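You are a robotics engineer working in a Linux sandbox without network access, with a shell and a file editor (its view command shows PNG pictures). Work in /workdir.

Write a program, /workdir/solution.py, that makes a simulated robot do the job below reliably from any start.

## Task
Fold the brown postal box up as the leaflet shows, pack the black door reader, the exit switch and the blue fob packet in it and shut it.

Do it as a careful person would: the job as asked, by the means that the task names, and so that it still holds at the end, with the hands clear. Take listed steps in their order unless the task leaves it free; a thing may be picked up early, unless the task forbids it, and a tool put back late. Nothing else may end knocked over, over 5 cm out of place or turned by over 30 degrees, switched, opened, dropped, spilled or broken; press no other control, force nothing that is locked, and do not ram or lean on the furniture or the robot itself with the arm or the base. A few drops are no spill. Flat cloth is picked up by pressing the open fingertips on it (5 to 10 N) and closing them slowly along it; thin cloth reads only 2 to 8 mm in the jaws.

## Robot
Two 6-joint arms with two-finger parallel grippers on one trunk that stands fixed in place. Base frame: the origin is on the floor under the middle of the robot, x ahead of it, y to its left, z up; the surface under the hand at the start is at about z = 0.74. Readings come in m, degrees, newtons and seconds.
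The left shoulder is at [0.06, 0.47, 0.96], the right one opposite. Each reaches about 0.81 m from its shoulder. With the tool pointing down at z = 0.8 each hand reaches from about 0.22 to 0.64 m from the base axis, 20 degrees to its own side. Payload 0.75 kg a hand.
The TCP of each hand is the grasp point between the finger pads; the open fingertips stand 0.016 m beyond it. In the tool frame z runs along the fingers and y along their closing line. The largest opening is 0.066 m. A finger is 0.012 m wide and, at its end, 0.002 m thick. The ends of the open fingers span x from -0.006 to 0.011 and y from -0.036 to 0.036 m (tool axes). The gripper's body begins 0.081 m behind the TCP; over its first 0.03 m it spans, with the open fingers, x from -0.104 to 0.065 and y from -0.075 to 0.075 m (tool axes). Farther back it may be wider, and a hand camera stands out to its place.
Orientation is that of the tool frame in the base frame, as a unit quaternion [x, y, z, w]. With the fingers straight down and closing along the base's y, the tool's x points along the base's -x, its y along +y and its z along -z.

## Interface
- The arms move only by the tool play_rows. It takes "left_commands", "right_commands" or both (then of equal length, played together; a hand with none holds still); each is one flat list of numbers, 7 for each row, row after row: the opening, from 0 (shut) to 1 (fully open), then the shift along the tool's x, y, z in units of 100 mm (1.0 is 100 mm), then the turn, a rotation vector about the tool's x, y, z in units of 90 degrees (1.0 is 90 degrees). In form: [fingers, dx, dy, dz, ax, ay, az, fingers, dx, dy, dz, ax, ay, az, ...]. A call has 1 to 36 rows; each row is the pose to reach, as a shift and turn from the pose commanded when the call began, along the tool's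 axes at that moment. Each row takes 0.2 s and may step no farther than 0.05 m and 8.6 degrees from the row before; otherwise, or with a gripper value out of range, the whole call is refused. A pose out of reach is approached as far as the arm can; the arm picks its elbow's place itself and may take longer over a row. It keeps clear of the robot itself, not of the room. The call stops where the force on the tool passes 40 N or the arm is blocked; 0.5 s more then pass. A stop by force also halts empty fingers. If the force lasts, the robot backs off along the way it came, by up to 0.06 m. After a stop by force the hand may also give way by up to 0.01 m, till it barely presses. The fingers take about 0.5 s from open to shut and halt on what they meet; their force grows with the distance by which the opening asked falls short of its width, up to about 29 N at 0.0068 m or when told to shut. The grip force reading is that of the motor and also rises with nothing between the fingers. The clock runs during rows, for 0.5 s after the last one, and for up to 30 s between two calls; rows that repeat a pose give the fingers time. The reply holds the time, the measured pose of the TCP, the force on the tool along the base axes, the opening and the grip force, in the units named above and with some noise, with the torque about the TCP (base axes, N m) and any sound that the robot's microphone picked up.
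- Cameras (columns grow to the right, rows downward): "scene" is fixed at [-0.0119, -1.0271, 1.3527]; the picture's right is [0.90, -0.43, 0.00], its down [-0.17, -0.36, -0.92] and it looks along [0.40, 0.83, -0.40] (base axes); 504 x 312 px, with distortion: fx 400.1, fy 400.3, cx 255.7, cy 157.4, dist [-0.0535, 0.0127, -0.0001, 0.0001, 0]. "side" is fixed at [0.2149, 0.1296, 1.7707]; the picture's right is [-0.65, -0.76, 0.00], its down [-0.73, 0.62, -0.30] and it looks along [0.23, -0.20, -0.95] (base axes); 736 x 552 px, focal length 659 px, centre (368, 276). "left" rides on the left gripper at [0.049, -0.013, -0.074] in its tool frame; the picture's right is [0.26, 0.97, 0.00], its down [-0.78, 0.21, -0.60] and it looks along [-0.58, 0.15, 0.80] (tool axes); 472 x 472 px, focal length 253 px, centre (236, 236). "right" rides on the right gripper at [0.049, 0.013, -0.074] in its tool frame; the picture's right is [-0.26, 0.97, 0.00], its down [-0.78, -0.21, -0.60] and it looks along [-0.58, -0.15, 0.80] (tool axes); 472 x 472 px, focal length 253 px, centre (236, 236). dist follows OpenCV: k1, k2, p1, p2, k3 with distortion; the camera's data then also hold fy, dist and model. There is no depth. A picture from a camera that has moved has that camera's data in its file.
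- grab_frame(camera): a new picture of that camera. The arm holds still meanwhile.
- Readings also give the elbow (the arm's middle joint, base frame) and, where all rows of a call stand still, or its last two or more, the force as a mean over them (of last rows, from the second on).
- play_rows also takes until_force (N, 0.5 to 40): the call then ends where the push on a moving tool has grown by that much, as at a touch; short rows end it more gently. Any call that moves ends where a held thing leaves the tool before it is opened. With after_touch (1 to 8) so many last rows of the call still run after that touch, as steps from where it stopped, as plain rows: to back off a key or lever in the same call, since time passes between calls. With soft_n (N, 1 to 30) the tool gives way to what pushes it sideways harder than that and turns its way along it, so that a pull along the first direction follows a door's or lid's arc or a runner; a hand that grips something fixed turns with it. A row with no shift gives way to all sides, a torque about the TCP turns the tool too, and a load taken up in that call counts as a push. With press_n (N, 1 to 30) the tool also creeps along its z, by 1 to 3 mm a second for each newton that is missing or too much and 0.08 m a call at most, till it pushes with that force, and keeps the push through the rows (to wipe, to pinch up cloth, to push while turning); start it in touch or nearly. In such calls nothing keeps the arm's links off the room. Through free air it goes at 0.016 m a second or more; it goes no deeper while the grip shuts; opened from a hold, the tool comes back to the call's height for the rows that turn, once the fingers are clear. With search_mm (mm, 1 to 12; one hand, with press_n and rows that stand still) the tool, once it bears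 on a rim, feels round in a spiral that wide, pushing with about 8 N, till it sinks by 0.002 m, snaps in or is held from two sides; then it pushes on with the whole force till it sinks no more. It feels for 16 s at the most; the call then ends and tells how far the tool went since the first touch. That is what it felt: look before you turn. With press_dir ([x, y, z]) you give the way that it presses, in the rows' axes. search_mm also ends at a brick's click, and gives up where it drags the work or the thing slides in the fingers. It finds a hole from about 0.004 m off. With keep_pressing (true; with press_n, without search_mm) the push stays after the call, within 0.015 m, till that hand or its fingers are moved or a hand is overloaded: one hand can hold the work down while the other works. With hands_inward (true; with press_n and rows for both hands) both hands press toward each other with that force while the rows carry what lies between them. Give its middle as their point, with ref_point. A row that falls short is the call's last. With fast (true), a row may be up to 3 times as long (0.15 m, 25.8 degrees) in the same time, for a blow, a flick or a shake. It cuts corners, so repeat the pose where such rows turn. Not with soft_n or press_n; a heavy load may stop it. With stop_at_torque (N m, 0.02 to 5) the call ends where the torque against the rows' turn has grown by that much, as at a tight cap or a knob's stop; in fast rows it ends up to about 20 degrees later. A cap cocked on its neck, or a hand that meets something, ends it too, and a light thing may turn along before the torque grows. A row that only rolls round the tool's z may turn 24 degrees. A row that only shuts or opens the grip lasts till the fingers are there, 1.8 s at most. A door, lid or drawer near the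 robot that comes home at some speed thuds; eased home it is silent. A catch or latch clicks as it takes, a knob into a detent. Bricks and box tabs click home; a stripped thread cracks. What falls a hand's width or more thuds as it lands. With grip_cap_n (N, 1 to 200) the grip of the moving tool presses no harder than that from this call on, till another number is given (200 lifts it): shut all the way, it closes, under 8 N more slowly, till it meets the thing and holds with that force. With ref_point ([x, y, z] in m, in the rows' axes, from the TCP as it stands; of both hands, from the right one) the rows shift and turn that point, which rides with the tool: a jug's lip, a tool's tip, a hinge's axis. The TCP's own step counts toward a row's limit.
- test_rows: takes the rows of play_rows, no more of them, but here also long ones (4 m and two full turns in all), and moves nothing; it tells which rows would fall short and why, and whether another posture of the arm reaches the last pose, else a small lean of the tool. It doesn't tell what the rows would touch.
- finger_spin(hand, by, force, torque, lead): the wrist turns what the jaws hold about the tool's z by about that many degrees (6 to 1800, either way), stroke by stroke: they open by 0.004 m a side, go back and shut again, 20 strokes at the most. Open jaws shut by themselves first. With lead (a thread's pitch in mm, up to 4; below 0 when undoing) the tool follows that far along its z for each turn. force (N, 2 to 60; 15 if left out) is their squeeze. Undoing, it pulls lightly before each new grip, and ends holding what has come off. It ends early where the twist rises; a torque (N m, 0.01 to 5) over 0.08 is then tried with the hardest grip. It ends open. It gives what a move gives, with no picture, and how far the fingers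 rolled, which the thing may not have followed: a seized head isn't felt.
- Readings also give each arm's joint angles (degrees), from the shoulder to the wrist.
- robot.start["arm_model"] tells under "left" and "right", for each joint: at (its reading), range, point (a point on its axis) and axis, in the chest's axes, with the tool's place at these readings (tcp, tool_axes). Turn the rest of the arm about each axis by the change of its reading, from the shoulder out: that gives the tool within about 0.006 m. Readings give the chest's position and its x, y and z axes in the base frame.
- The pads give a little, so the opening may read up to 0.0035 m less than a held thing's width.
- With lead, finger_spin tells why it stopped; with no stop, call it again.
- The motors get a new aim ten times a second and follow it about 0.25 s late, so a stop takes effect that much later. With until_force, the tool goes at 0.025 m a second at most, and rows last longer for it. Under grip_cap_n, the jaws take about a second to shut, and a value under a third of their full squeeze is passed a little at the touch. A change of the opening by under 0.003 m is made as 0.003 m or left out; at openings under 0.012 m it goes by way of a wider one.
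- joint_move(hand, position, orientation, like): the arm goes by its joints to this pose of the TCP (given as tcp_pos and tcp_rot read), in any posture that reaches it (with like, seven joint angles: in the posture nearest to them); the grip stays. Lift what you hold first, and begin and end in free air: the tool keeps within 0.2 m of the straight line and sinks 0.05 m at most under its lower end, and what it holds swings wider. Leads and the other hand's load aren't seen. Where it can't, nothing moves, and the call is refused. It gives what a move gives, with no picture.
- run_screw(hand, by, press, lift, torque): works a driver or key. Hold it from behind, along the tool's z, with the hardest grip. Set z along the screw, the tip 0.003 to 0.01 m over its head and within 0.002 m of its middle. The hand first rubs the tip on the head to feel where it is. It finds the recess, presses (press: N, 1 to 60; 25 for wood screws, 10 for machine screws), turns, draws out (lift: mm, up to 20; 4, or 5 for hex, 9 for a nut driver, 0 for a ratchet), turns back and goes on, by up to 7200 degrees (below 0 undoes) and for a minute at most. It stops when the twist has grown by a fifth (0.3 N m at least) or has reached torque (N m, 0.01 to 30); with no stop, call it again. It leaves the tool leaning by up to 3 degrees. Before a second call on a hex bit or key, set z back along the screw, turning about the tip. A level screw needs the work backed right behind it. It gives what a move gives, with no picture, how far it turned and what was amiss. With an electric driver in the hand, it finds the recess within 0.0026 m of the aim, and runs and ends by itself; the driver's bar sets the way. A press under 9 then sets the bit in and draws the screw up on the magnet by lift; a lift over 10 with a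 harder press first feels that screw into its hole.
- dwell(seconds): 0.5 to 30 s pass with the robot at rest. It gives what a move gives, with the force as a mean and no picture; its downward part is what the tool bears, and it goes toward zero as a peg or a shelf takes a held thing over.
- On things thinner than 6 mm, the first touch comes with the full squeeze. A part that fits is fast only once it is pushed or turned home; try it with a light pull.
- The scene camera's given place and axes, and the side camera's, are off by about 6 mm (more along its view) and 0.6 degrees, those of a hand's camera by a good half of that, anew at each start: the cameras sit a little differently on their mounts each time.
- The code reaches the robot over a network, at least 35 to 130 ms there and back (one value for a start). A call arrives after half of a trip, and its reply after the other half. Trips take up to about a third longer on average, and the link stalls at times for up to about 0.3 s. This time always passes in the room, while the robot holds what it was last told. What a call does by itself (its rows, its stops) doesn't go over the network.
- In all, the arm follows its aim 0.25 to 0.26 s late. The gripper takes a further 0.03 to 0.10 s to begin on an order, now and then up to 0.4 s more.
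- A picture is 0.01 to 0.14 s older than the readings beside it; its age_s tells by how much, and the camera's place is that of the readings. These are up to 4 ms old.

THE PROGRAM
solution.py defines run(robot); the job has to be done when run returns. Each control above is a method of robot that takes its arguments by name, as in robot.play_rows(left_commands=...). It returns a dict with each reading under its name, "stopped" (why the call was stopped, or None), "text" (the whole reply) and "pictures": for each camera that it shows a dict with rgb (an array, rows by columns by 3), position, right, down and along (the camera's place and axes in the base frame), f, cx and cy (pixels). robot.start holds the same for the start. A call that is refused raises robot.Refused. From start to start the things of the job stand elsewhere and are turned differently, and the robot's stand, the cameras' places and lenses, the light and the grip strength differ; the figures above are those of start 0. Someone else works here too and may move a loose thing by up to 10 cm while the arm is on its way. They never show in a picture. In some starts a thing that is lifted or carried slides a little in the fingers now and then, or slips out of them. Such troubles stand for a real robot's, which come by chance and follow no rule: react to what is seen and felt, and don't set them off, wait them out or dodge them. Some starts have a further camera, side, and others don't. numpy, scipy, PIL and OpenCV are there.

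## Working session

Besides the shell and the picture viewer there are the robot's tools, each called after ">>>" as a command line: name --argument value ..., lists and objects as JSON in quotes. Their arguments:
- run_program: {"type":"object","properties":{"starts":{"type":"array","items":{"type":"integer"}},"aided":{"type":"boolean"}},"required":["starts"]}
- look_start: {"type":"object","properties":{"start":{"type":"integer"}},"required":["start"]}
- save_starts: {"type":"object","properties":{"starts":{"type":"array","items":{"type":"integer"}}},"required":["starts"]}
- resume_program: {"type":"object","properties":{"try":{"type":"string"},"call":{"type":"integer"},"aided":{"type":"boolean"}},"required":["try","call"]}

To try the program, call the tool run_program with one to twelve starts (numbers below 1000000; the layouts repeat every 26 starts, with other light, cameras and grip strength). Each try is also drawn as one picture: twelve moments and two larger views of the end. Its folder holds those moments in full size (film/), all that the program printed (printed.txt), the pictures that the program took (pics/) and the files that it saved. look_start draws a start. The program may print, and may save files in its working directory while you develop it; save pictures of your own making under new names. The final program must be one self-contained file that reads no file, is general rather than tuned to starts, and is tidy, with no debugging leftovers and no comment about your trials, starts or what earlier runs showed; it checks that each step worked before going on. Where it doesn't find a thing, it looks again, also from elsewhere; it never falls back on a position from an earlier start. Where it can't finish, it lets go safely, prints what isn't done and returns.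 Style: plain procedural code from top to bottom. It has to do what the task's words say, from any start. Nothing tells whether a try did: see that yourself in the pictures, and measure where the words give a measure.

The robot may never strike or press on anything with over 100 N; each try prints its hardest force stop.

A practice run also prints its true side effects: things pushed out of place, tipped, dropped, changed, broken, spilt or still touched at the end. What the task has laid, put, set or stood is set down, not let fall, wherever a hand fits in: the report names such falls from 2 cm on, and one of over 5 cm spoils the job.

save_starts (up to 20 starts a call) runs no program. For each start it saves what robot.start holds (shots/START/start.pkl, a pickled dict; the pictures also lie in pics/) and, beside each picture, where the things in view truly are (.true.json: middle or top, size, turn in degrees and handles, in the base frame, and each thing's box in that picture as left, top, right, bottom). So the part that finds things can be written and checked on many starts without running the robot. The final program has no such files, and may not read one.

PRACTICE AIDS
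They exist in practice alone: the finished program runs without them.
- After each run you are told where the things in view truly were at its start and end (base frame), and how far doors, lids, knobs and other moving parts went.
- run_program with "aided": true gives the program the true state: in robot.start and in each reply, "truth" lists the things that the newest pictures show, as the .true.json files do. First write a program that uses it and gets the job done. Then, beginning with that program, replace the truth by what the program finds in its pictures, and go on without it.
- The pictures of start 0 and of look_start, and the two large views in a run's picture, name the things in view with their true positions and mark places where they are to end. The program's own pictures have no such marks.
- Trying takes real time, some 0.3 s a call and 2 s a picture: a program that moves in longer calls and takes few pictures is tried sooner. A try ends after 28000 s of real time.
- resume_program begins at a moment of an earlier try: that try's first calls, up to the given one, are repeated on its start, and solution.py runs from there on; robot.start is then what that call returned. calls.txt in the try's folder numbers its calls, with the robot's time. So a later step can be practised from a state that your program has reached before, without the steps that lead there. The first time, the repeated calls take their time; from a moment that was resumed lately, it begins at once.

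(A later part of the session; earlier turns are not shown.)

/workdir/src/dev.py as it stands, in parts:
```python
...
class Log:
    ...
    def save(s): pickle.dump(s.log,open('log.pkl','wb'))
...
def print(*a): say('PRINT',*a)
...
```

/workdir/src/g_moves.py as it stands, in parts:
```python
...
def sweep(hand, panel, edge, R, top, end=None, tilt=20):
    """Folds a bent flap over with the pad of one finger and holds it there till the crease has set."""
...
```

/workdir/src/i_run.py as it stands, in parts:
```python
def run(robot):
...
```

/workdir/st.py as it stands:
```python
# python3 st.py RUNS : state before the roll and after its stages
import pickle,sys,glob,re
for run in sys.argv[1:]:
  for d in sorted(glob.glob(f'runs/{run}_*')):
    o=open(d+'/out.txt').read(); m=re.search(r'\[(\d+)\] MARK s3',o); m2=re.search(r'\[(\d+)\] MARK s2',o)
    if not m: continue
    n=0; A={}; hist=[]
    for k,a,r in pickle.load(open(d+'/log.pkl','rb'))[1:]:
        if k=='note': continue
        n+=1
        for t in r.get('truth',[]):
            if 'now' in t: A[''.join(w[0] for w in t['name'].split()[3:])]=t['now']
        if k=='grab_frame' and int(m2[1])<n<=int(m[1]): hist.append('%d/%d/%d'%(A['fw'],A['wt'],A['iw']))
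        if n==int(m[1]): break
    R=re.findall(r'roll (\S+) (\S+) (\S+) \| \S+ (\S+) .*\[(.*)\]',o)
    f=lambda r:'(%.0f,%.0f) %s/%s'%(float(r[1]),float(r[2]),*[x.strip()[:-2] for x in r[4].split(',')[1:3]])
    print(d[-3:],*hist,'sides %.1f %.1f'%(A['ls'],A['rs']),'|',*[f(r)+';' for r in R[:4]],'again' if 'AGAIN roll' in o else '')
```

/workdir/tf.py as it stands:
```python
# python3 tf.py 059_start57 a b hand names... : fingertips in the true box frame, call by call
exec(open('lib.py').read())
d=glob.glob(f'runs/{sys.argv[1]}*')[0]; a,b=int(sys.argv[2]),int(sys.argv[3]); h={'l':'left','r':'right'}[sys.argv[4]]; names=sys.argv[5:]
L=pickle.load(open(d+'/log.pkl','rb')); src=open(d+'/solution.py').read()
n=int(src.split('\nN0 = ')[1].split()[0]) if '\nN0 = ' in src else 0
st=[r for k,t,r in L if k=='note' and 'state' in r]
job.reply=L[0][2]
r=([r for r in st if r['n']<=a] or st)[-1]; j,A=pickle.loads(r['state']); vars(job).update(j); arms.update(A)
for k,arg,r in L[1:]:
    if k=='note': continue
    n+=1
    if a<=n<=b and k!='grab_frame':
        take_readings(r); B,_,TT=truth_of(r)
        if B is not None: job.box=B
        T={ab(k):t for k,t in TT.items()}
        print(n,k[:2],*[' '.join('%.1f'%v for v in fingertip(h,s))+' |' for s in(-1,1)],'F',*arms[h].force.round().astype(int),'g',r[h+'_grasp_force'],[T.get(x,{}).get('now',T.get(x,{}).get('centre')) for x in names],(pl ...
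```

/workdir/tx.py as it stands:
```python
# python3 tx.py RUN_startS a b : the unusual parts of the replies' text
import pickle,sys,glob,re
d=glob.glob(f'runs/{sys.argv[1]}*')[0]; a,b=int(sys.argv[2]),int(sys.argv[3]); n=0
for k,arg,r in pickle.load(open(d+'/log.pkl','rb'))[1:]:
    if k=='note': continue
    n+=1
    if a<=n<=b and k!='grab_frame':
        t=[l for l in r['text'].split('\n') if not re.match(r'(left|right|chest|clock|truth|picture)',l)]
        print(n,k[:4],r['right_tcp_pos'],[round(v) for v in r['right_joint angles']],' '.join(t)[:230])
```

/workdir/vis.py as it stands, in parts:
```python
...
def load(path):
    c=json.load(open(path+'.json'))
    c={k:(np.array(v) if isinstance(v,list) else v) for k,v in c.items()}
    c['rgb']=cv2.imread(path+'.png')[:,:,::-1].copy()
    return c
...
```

```bash
cd /workdir
python3 tf.py 065_start136 201 207 l iw '' ffe fs | cut -c1-170; python3 tf.py 065_start147 270 277 l iw '' ffe fs | cut -c1-170; cat eg.py | head -30; python3 - <<'EOF'
import pickle,numpy as np
from PIL import Image
L=pickle.load(open('/workdir/runs/065_start148/log.pkl','rb'))
ims=[];n=0
for k,a,r in L[1:]:
    if k=='note': continue
    n+=1
    if k=='grab_frame' and n in(418,422): ims.append(list(r['pictures'].values())[0]['rgb'])
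Image.fromarray(np.hstack(ims)).save('/tmp/a.png')
EOF
```

```text
201 pl 1.4 131.0 3.7 | 1.0 166.9 36.5 | F -2 13 28 g 9.0 [40.0, [0.393, 0.208, 0.741], 90.5, 86.3] [395. 210.  -0.] 
202 dw 1.5 131.4 3.8 | 1.0 167.2 36.4 | F -3 12 28 g 8.1 [42.4, [0.393, 0.208, 0.742], 90.5, 86.3] [395. 209.  -0.] 
203 pl 0.5 145.4 10.2 | 0.3 159.2 22.4 | F 0 0 1 g 0.0 [19.9, [0.394, 0.202, 0.742], 87.9, 86.3] [395. 203.  -0.] stopped in row 7 (left hand): the held t
204 pl -0.9 153.8 16.2 | -0.9 153.8 16.2 | F 1 0 2 g 25.2 [19.9, [0.394, 0.202, 0.742], 87.9, 86.3] [395. 203.  -0.] 
205 pl 0.6 138.6 3.5 | -0.4 184.9 46.8 | F -4 4 21 g 0.1 [17.3, [0.395, 0.2, 0.742], 87.9, 86.3] [396. 201.  -0.] 
206 pl 0.2 137.9 37.1 | -0.9 186.8 81.4 | F 2 -2 -3 g 0.1 [17.3, [0.394, 0.199, 0.763], 87.9, 86.3] [395. 200.  -1.] 
207 pl -27.6 123.2 185.5 | 37.7 132.8 185.7 | F 2 -2 0 g 0.1 [16.3, [0.371, 0.201, 0.742], 87.9, None] [372. 202.  -8.] 
270 pl -0.3 129.0 2.4 | -0.6 180.4 12.7 | F -2 8 26 g 9.5 [8.0, [0.4, 0.201, 0.742], 90.7, 88.8] [400. 208.   0.] 
271 pl 0.9 129.1 3.8 | 0.6 167.6 35.8 | F -2 14 30 g 8.4 [38.6, [0.399, 0.199, 0.741], 90.7, 88.8] [399. 206.  -0.] 
272 dw 0.6 129.3 3.8 | 0.2 167.5 35.7 | F -2 14 29 g 7.8 [41.5, [0.399, 0.199, 0.741], 90.7, 88.8] [399. 205.  -0.] 
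273 pl -1.7 140.9 6.4 | -1.8 161.4 23.2 | F -1 1 1 g 0.1 [19.4, [0.4, 0.191, 0.742], 86.9, 88.7] [400. 197.  -0.] stopped in row 7 (left hand): the held t
274 pl -2.1 145.2 9.8 | -2.1 156.6 19.0 | F 0 0 1 g 0.0 [19.4, [0.4, 0.191, 0.742], 86.9, 88.7] [400. 197.  -0.] 
275 pl -2.1 138.3 3.6 | -2.8 186.1 45.0 | F -6 5 22 g 0.0 [16.7, [0.401, 0.188, 0.742], 86.9, 88.7] [401. 195.  -0.] 
276 pl -2.0 138.1 35.0 | -1.5 188.4 77.6 | F 2 -2 -2 g 0.0 [16.7, [0.402, 0.187, 0.762], 86.9, 88.7] [403. 193.   1.] 
277 pl -25.5 129.3 183.3 | 39.9 137.6 183.4 | F 3 -1 0 g 0.0 [16.3, [0.376, 0.187, 0.742], 86.9, 88.7] [377. 193.  -6.] 
exec(open('lib.py').read()); import time
R={n:[] for n in GOODS}
for d in sys.argv[1:]:
  for d in sorted(glob.glob(f'runs/{d}*')):
    L=pickle.load(open(d+'/log.pkl','rb'))
    for k,t,r in L:
        if k!='note' or t!='find_good': continue
        s=unpack(r)[0]; _,_,T=truth_of(r); name=r['name']; t=T.get(name); z=t['foot_top_z'][0] if t else .746
        t0=time.time(); P=find_good(s,name,np.r_[(t['centre'][:2]+np.array([.02,.01]) if t else [.42,-.3]),z],.12 if t else .25); q=job.quality[0]; t0=time.time()-t0
        if t: c=apply(job.to_cal,t['centre']); uv=pixels(s,apply(inv(camera_of(s)),c))
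        if P is None or not t:
            print(d[5:],r['n'],name,'None' if P is None else P[:2,3],'q %.2f'%q,t and uv.round()); continue
        e=np.r_[(P[:2,3]-c[:2])*1000,(np.degrees(place_of(P)[2])-t['yaw']+90)%180-90]; R[name].append([*e,q,t0])
        if np.abs(e).max()>4 or q<0.65: print(d[5:],r['n'],name,e.round(1),'q %.2f'%q,uv.round())
for n,v in R.items(): v=np.array(v); print(n,len(v),v.mean(0),v.std(0))
```

View /tmp/a.png

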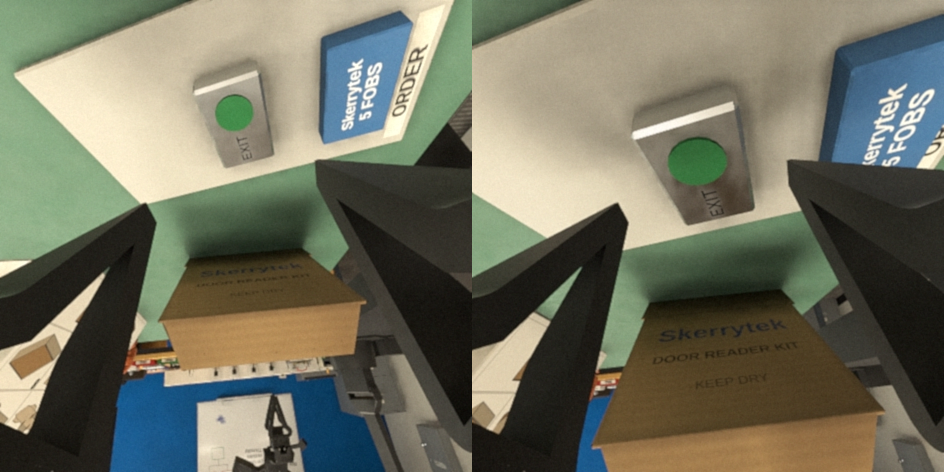

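```bash
cd /workdir
awk -F'[][]' '($2>=55 && $2<=110)' runs/065_start141/out.txt | cut -c1-110 | head -24; grep -n -E 'press|squeeze' runs/065_start141/out.txt | sed -n 5,22p | cut -c1-100;  awk -F'[][]' '($2>=394 && $2<=400)' runs/065_start147/out.txt | cut -c1-130; python3 tx.py 065_start147 395 400 | cut -c1-90; python3 - <<'EOF'
import pickle
for run in('065_start141','065_start147'):
  n=0
  for k,arg,r in pickle.load(open(f'/workdir/runs/{run}/log.pkl','rb'))[1:]:
    if k=='note': continue
    n+=1
    if 'out of reach' in r.get('text','') and (n<100 or n>380):
        i=r['text'].index('out of reach'); print(run[-3:],n,r['text'][max(0,i-11):i+170].split('\n')[0].replace('out of reach, approached as far as the arm can',''))
EOF
```

```text
[60] cal 82/271/0.2 82/105/0.4 82/163/0.4 82/121/0.4 82/107/0.6 82/291/0.6 82/94/0.6 82/183/0.6 81/223/0.7 82/
[60] MARK s0 t=110
[64]    #press -144.2 0.3 -0.7 | -78.3 1.0 2.5 | F -2 1 26 g 0.0 [0.0] 0 0 1  
[65]    #squeeze -140.9 0.1 -0.7 | -81.3 0.5 2.4 | F -4 3 29 g 9.7 [0.0] -2 -1 1  
[66]    #lifted 11 -140.9 0.1 -0.6 | -81.3 0.5 2.5 | F -5 3 26 g 9.3 [0.0] -2 -1 1  
[67]    #lifted 13 -140.7 0.3 4.8 | -81.3 0.9 2.6 | F -8 4 25 g 8.8 [6.3] -2 -1 1  
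[68]    #lifted 16 -124.9 0.0 9.2 | -81.9 0.9 2.6 | F -3 0 17 g 0.1 [0.0] -3 -1 1  
[69]    #lifted 24 -94.1 7.8 2.9 | -94.1 7.8 2.9 | F 1 -3 11 g 0.1 [0.0] -13 6 1  
[76] see l [410 202  -1] err [0.8 0.8 0.1] q 282 0.98  
[85] see l [392 207   0] err [0.5 0.8 0.1] q 262 1.00  
[89]    #press -145.2 -0.7 -0.6 | -79.7 -0.1 2.5 | F 1 0 25 g 0.2 [0.1] -1 -1 1  
[90]    #squeeze -141.8 -0.6 -0.4 | -83.4 -0.6 2.5 | F -1 2 25 g 9.3 [0.2] -4 -1 1  
[91]    #lifted 14 -141.7 -0.7 -0.4 | -83.4 -0.6 2.5 | F -3 3 29 g 8.9 [0.2] -4 -1 1  
[92]    #lifted 14 -141.3 -0.8 4.7 | -83.1 -0.6 2.6 | F -6 2 22 g 8.9 [6.3] -4 -1 1  
[93]    #lifted 19 -122.3 -0.8 8.7 | -83.4 -0.3 2.6 | F 0 -3 17 g 0.1 [0.0] -4 -1 1  
[99] see l [399 205  -1] err [0.  0.7 0. ] q 274 0.94  
[101]    #press -144.8 -0.8 -0.7 | -79.2 -0.3 2.5 | F 2 0 26 g 0.1 [0.1] 0 -1 1  
[102]    #squeeze -140.9 -0.6 -0.5 | -81.5 -0.3 2.4 | F 0 1 27 g 9.2 [0.1] -2 -1 1  
[103]    #lifted 16 -140.7 -0.6 -0.6 | -81.3 -0.4 2.4 | F -3 4 32 g 9.0 [0.2] -2 -1 1  
[104]    #lifted 14 -140.7 -0.5 4.6 | -81.6 -0.4 2.5 | F -6 2 22 g 8.6 [6.3] -2 -1 1  
[105]    #lifted 19 -121.9 -0.9 9.0 | -82.3 -0.1 2.8 | F 0 -2 18 g 0.0 [0.0] -3 -1 1  
[106]    #lifted 26 -95.1 6.9 3.2 | -94.2 7.0 2.8 | F 1 -4 12 g 0.0 [0.0] -13 6 1  
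19:[101]    #press -144.8 -0.8 -0.7 | -79.2 -0.3 2.5 | F 2 0 26 g 0.1 [0.1] 0 -1 1  
20:[102]    #squeeze -140.9 -0.6 -0.5 | -81.5 -0.3 2.4 | F 0 1 27 g 9.2 [0.1] -2 -1 1  
27:[125]    #press -145.1 -0.1 -0.9 | -79.4 0.2 2.3 | F 1 1 28 g 0.0 [0.2] 0 -1 1  
28:[126]    #squeeze -145.0 -0.1 -0.7 | -81.4 0.2 2.4 | F -2 3 32 g 8.9 [0.2] -2 -1 1  
36:[145]    #press -143.8 -0.8 -0.8 | -78.4 -0.6 2.4 | F 2 2 27 g 0.1 [0.1] 0 -1 2  
37:[146]    #squeeze -141.5 -0.9 -0.7 | -81.6 -0.8 2.3 | F -2 2 29 g 8.7 [0.1] -3 -1 1  
43:[168]    #press -143.6 0.0 -0.9 | -78.4 0.8 2.4 | F 3 -1 23 g 0.0 [0.3] -1 -1 2  
44:[169]    #squeeze -142.4 0.1 -0.8 | -82.7 0.5 2.2 | F -1 1 31 g 10.0 [0.2] -4 -1 1  
51:[192]    #press -143.4 -0.5 -0.8 | -78.6 0.4 2.5 | F 3 -1 23 g 0.1 [0.2] 0 -1 2  
52:[193]    #squeeze -143.3 -0.5 -0.8 | -81.1 0.3 2.3 | F -2 1 31 g 8.9 [0.2] -3 -1 1  
58:[214]    #press -143.9 0.5 -0.8 | -78.9 1.4 2.5 | F 2 2 27 g 0.1 [0.3] -1 -1 2  
59:[215]    #squeeze -141.8 0.6 -0.5 | -82.8 1.1 2.5 | F -1 1 30 g 9.2 [0.3] -4 -1 1  
67:[234]    #press -143.9 -0.6 -0.7 | -78.7 0.2 2.6 | F 2 0 24 g 0.1 [0.2] -1 -1 2  
68:[235]    #squeeze -141.9 -0.7 -0.6 | -82.0 -0.1 2.4 | F -1 2 29 g 9.8 [0.2] -4 -1 1  
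75:[258]    #press -144.0 0.4 -0.5 | -78.8 1.0 2.8 | F 2 1 26 g 0.1 [0.3] 0 -1 2  
76:[259]    #squeeze -143.8 0.3 -0.6 | -80.7 0.7 2.5 | F -2 2 32 g 8.8 [0.3] -2 -1 1  
82:[282]    #press -142.9 -1.1 -0.8 | -77.4 -1.4 2.5 | F 1 2 25 g 0.0 [1.3] -1 -1 2  
83:[283]    #squeeze -141.3 -1.3 -0.7 | -80.7 -1.5 2.3 | F -2 4 27 g 8.9 [1.3] -4 -1 1  
[394] see r [379 172  -1] err [-1.8  0.2  0.2] fw=95(95) q 123 1.00  
[400]    #swept 7.1 -242.2 13.4 | -56.3 -260.0 13.7 | F -2 -1 2 g 0.1 [14.9] 2 0 2  ASTRAY
395 play [0.261, -0.0742, 0.7801] [62, 26, 0, 115, 4, 18, -50] 
396 play [0.261, -0.0743, 0.7796] [62, 27, 0, 115, 5, 18, -50] 
397 play [0.2609, -0.0744, 0.7794] [62, 27, 0, 115, 5, 18, -50] 
398 play [0.2609, -0.0746, 0.7793] [62, 27, 0, 115, 5, 18, -50] 
399 play [0.2608, -0.0747, 0.7791] [62, 27, 0, 115, 5, 18, -50] 
400 play [0.3448, -0.0869, 0.766] [47, 37, 0, 96, 26, 41, -75] 
147 395 right hand : row 8 (row 8: the arm would meet the robot's body; short by 0.011 m and 0.0 degrees)
147 396 right hand : row 1 (row 1: the arm would meet the robot's body; short by 0.01 m and 1.0 degrees)
147 397 right hand : row 1 (row 1: the arm would meet the robot's body; short by 0.01 m and 0.0 degrees)
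147 398 right hand : row 1 (row 1: the arm would meet the robot's body; short by 0.01 m and 0.0 degrees)
147 399 right hand : row 1 (row 1: the arm would meet the robot's body; short by 0.01 m and 0.0 degrees)
```

```bash
cd /workdir && ls && wc -l src/*.py
```

```text
__pycache__
aid.py
all.py
an1.py
an2.py
an3.py
an4.py
an5.py
an6.py
an7.py
an8.py
base.py
build.sh
cal.py
clear.py
clear2.py
cr.py
cv.py
dev.py
drag.py
dry.py
e1.py
e10.py
e11.py
e12.py
e13.py
e14.py
e15.py
e16.py
e17.py
e18.py
e19.py
e2.py
e20.py
e21.py
e22.py
e23.py
e24.py
e25.py
e26.py
e27.py
e28.py
e29.py
e3.py
e30.py
e31.py
e32.py
e33.py
e4.py
e5.py
e6.py
e7.py
e8.py
e9.py
ed.py
eg.py
en.sh
ev.py
final.py
fit0.py
go.sh
kin0.py
layouts.pkl
lib.py
mv0.py
old
pics
roll2.py
runs
shots
sm.sh
solution.py
span.py
src
srch.py
st.py
start0
tf.py
tr.py
tx.py
vis.py
vw.py
x1.py
x2.py
x3.py
   82 src/a_base.py
   49 src/b_arm.py
  159 src/c_move.py
  145 src/d_see.py
  110 src/dev.py
   49 src/e_box.py
  158 src/f_find.py
  391 src/g_moves.py
  349 src/h_steps.py
   10 src/i_run.py
 1502 total
```

```bash
cd /workdir && cat src/a_base.py src/b_arm.py src/c_move.py
```

```text
import re
from types import SimpleNamespace

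import cv2
import numpy as np
from scipy.spatial.transform import Rotation

HANDS = ('left', 'right')
JOINTS = [0, 1, 3, 4, 5, 6]
DOWN = np.diag([-1.0, 1.0, -1.0])
MM = 0.001
TABLE = 0.74
CARD = 3 * MM
JAWS = 0.066

job = SimpleNamespace(carrying=False)
arms = {}


class Trouble(Exception):
    """A step of the job could not be done."""


# ---------------------------------------------------------------- geometry

def turn(vector):
    return cv2.Rodrigues(np.array(vector, float))[0]


def rotvec(R):
    return Rotation.from_matrix(R).as_rotvec()


def rot(axis, degrees):
    return turn(np.eye(3)['xyz'.index(axis)] * np.radians(degrees))


def frame(p=(0, 0, 0), R=np.eye(3)):
    T = np.eye(4)
    T[:3, :3], T[:3, 3] = R, p
    return T


def inv(T):
    return frame(-T[:3, :3].T @ T[:3, 3], T[:3, :3].T)


def apply(T, points):
    return np.asarray(points, float) @ T[:3, :3].T + T[:3, 3]


def nudge(twist):
    return frame(twist[:3], turn(twist[3:]))


def twist_of(T):
    return np.r_[T[:3, 3], rotvec(T[:3, :3])]


def hinge(point, axis, radians):
    R = turn(np.asarray(axis, float) * radians)
    return frame(point - R @ point, R)


def blend(A, B, share):
    R = A[:3, :3] @ turn(share * rotvec(A[:3, :3].T @ B[:3, :3]))
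    return frame(A[:3, 3] + share * (B[:3, 3] - A[:3, 3]), R)


def unit(v):
    v = np.asarray(v, float)
    return v / np.linalg.norm(v, axis=-1, keepdims=True)


def squared_up(R):
    u, _, v = np.linalg.svd(R)
    return u @ v


def cross(a, b):
    return a[..., [1, 2, 0]] * b[..., [2, 0, 1]] - a[..., [2, 0, 1]] * b[..., [1, 2, 0]]


# ---------------------------------------------------------------- arms

def set_up_arms(start):
    for hand in HANDS:
        model, chest = start['arm_model'][hand], np.array(start['chest position'])
        arms[hand] = SimpleNamespace(
            at=np.radians(model['at'])[JOINTS], limits=np.radians(model['range'])[JOINTS],
            points=np.array(model['point'])[JOINTS] + chest, axes=unit(np.array(model['axis'])[JOINTS]),
            tool=frame(model['tcp'] + chest, squared_up(np.transpose(model['tool_axes']))),
            offsets=np.zeros(6), mount=np.zeros(6), grip=start[hand + '_grip_width'] / JAWS, bias=np.zeros(6),
            astray=False, gain=1 / 140)
    take_readings(start)
    for arm in arms.values():
        aim_at_reading(arm)


def forward(arm, q):
    """Tool pose and Jacobian at these joint angles."""
    T, points, axes = np.eye(4), np.empty((6, 3)), np.empty((6, 3))
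    for j in range(6):
        points[j], axes[j] = apply(T, arm.points[j]), T[:3, :3] @ arm.axes[j]
        T = T @ hinge(arm.points[j], arm.axes[j], q[j] - arm.at[j])
    T = T @ arm.tool
    return T, np.vstack([cross(axes, T[:3, 3] - points).T, axes.T])


def solve(arm, T, q):
    """Joint angles near q that give the pose T, and the error that is left."""
    for _ in range(25):
        reached, J = forward(arm, q)
        error = np.r_[T[:3, 3] - reached[:3, 3], rotvec(T[:3, :3] @ reached[:3, :3].T)]
        if np.abs(error).max() < 2e-5:
            break
        step = np.linalg.solve(J.T @ J + 1e-6 * np.eye(6), J.T @ error)
        q = q + step * min(1, 0.4 / np.abs(step).max())
    return q, np.abs(error).max()


def take_readings(reply):
    job.reply = reply
    for hand, arm in arms.items():
        arm.read = frame(reply[hand + '_tcp_pos'], Rotation.from_quat(reply[hand + '_tcp_rot']).as_matrix())
        arm.q = np.radians(reply[hand + '_joint angles'])[JOINTS]
        reached, J = forward(arm, arm.q)
        arm.q[:3] += np.linalg.solve(J[:3, :3], arm.read[:3, 3] - reached[:3, 3])
        arm.pose = forward(arm, arm.q + arm.offsets)[0]
        arm.width = reply[hand + '_grip_width']
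        arm.force = np.array(reply[hand + '_wrist_force'])

DEADBAND = np.radians([0.33, 0.6, 0.35, 0.12, 0.12, 0.12])
STIFFNESS = np.array([62.0, 180.0, 220.0, 60.0, 100.0, 15.0])


def command_for(arm, q, push):
    """The joint command that brings a soft joint with friction to q while the tool pushes with a force."""
    moving = np.abs(q - arm.turned_at) > np.radians(0.08)
    arm.heading = np.where(moving, np.sign(q - arm.turned_at), arm.heading)
    arm.turned_at = np.where(moving, q, arm.turned_at)
    load = forward(arm, q)[1].T @ push / STIFFNESS if np.any(push) else 0
    return np.clip(q + arm.bias + DEADBAND * arm.heading + load, arm.limits[:, 0] + 0.01, arm.limits[:, 1] - 0.01)


def way(T=None, grip=None, push=None):
    """A waypoint: true tool pose, opening in m and the force to push with. What is left out stays."""
    return SimpleNamespace(T=T, grip=grip, push=None if push is None else np.r_[push, 0, 0, 0][:6])


def leaned_in(arm, T):
    """The pose, leaned about the TCP as far as it takes for the wrist to be within the arm's reach."""
    wrist = apply(T, [0, 0, -0.2]) - arm.points[1]
    axis, excess = cross(T[:3, 2], unit(wrist)), np.clip(np.linalg.norm(wrist) - 0.59, 0, 0.04)
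    return frame(T[:3, 3], turn(axis * excess / (0.2 * axis @ axis + 1e-3)) @ T[:3, :3])


def plan_rows(paths, step):
    rows = {hand: [] for hand in paths}
    for i in range(max(len(path) for path in paths.values())):
        legs, count = {}, 1
        for hand, path in paths.items():
            arm, goal = arms[hand], path[min(i, len(path) - 1)]
            legs[hand] = [(arm.aim, arm.aim if goal.T is None else goal.T),
                          (arm.grip, arm.grip if goal.grip is None else goal.grip / JAWS),
                          (arm.push, arm.push if goal.push is None else np.array(goal.push, float))]
            change = twist_of(inv(arm.aim) @ legs[hand][0][1])
            count = max(count, np.linalg.norm(change[:3]) / step,
                        np.degrees(np.linalg.norm(change[3:])) / min(6, step * 600),
                        np.linalg.norm(arm.push - legs[hand][2][1]) / 3)
        count = int(np.ceil(count - 1e-6))
        for hand, (poses, grips, pushes) in legs.items():
            arm = arms[hand]
            for share in np.arange(1, count + 1) / count:
                arm.aim = leaned_in(arm, blend(*poses, share))
                arm.grip = grips[0] + share * (grips[1] - grips[0])
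                arm.push = pushes[0] + share * (pushes[1] - pushes[0])
                q, error = solve(arm, arm.aim, arm.aim_q + arm.offsets)
                if error > 1e-3:
                    raise Trouble(f'the {hand} hand cannot reach {arm.aim[:3, 3].round(3)}')
                arm.aim_q = q - arm.offsets
                rows[hand].append((forward(arm, command_for(arm, arm.aim_q, arm.push))[0], arm.grip))
    return rows


def send(rows, **options):
    """Plays rows of (commanded pose, opening), split so that they keep within the limits of a call."""
    fine = {hand: [] for hand in rows}
    last = {hand: arms[hand].sent for hand in rows}
    for i in range(len(next(iter(rows.values())))):
        changes = [twist_of(inv(last[hand]) @ rows[hand][i][0]) for hand in rows]
        count = 1 + int(max(max(np.linalg.norm(c[:3]) / 0.045, np.linalg.norm(c[3:]) / 0.135) for c in changes))
        for hand in rows:
            T, grip = rows[hand][i]
            fine[hand] += [(blend(last[hand], T, (k + 1) / count), grip) for k in range(count)]
            last[hand] = T
    while next(iter(fine.values())):
        count = min(36, len(next(iter(fine.values()))))
        for hand in fine:
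            turns = [np.linalg.norm(twist_of(inv(arms[hand].sent) @ T)[3:]) for T, _ in fine[hand][:count]]
            count = next((k for k, angle in enumerate(turns) if angle > 2), count)
        commands = {}
        for hand in fine:
            flat, back = [], inv(arms[hand].sent)
            for T, grip in fine[hand][:count]:
                change = twist_of(back @ T)
                flat += [np.clip(grip, 0, 1), *change[:3] * 10, *change[3:] / (np.pi / 2)]
            commands[hand + '_commands'] = [float(v) for v in flat]
            arms[hand].sent = T
        take_readings(job.robot.play_rows(**commands, **options))
        for hand, arm in arms.items():
            arm.astray |= f'{hand} hand out of reach' in job.reply['text']
        stop = job.reply['stopped'] or ''
        if 'left the tool' in stop and not job.carrying:
            row = int(re.search(r'row (\d+)', stop)[1])
            return carry_on({hand: steps[min(row, len(steps) - 1):] for hand, steps in fine.items()}, options)
        if stop:
            reply = job.reply
            for hand in fine:
                aim_at_reading(arms[hand])
            if any(np.any(arm.push) for arm in arms.values()):
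                carry_on({hand: [(arms[hand].sent, arms[hand].grip)] for hand in fine}, {})
            job.reply = reply
            return
        fine = {hand: steps[count:] for hand, steps in fine.items()}


def carry_on(rows, options):
    """A stop sets both arms' commands to where they stand. This goes on, and gives the idle arm its push back."""
    count = len(next(iter(rows.values())))
    rows = {hand: rows.get(hand, [(arm.sent, arm.grip)] * count) for hand, arm in arms.items()}
    for arm in arms.values():
        arm.sent = arm.read
    send(rows, **options)


def aim_at_reading(arm):
    arm.sent, arm.aim, arm.aim_q, arm.turned_at = arm.read, arm.pose, arm.q.copy(), arm.q.copy()
    arm.heading, arm.push = np.zeros(6), np.zeros(6)


def reset_command(hand):
    """In free air: sets the arm's command anew, after the robot has cut one short."""
    arm, T = arms[hand], arms[hand].read
    take_readings(job.robot.joint_move(hand=hand, position=T[:3, 3].tolist(), like=job.reply[hand + '_joint angles'],
                                       orientation=Rotation.from_matrix(T[:3, :3]).as_quat().tolist()))
    aim_at_reading(arm)
    arm.sent, arm.astray, arm.bias = T, False, np.zeros(6)


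def move(step=0.03, rest=0, options=None, **paths):
    """Moves one hand or both through their waypoints, in step."""
    paths = {hand: path if isinstance(path, list) else [path] for hand, path in paths.items()}
    rows = plan_rows(paths, step)
    send({hand: steps + steps[-1:] * rest for hand, steps in rows.items()}, **(options or {}))


def miss(hand):
    arm = arms[hand]
    return np.r_[arm.aim[:3, 3] - arm.pose[:3, 3], rotvec(arm.aim[:3, :3] @ arm.pose[:3, :3].T)]


def learn(hand, gain=0.7, free=()):
    """Takes the hand's miss into its joint bias, except along the directions left free."""
    arm, error = arms[hand], miss(hand)
    for direction in free:
        error[:3] -= unit(direction) * (error[:3] @ unit(direction))
    J = forward(arm, arm.q + arm.offsets)[1]
    change = np.linalg.solve(J.T @ J + 1e-5 * np.eye(6), J.T @ error)
    arm.bias = np.clip(arm.bias + gain * change, -0.1, 0.1)
    arm.heading = np.where(np.abs(change) > np.radians(0.1), np.sign(change), arm.heading)
    return np.linalg.norm(error[:3]) + 0.03 * np.linalg.norm(error[3:])


def settle(*hands, within=1.3 * MM, tries=4, free=()):
    """Corrects the command until the hands stand where they are meant to."""
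    for _ in range(tries):
        off = []
        for hand in hands:
            arm = arms[hand]
            before = arm.bias, arm.heading
            if learn(hand, free=free) > within:
                off.append(hand)
            else:
                arm.bias, arm.heading = before
        if not off:
            return True
        move(**{hand: way() for hand in off})
    return False
```

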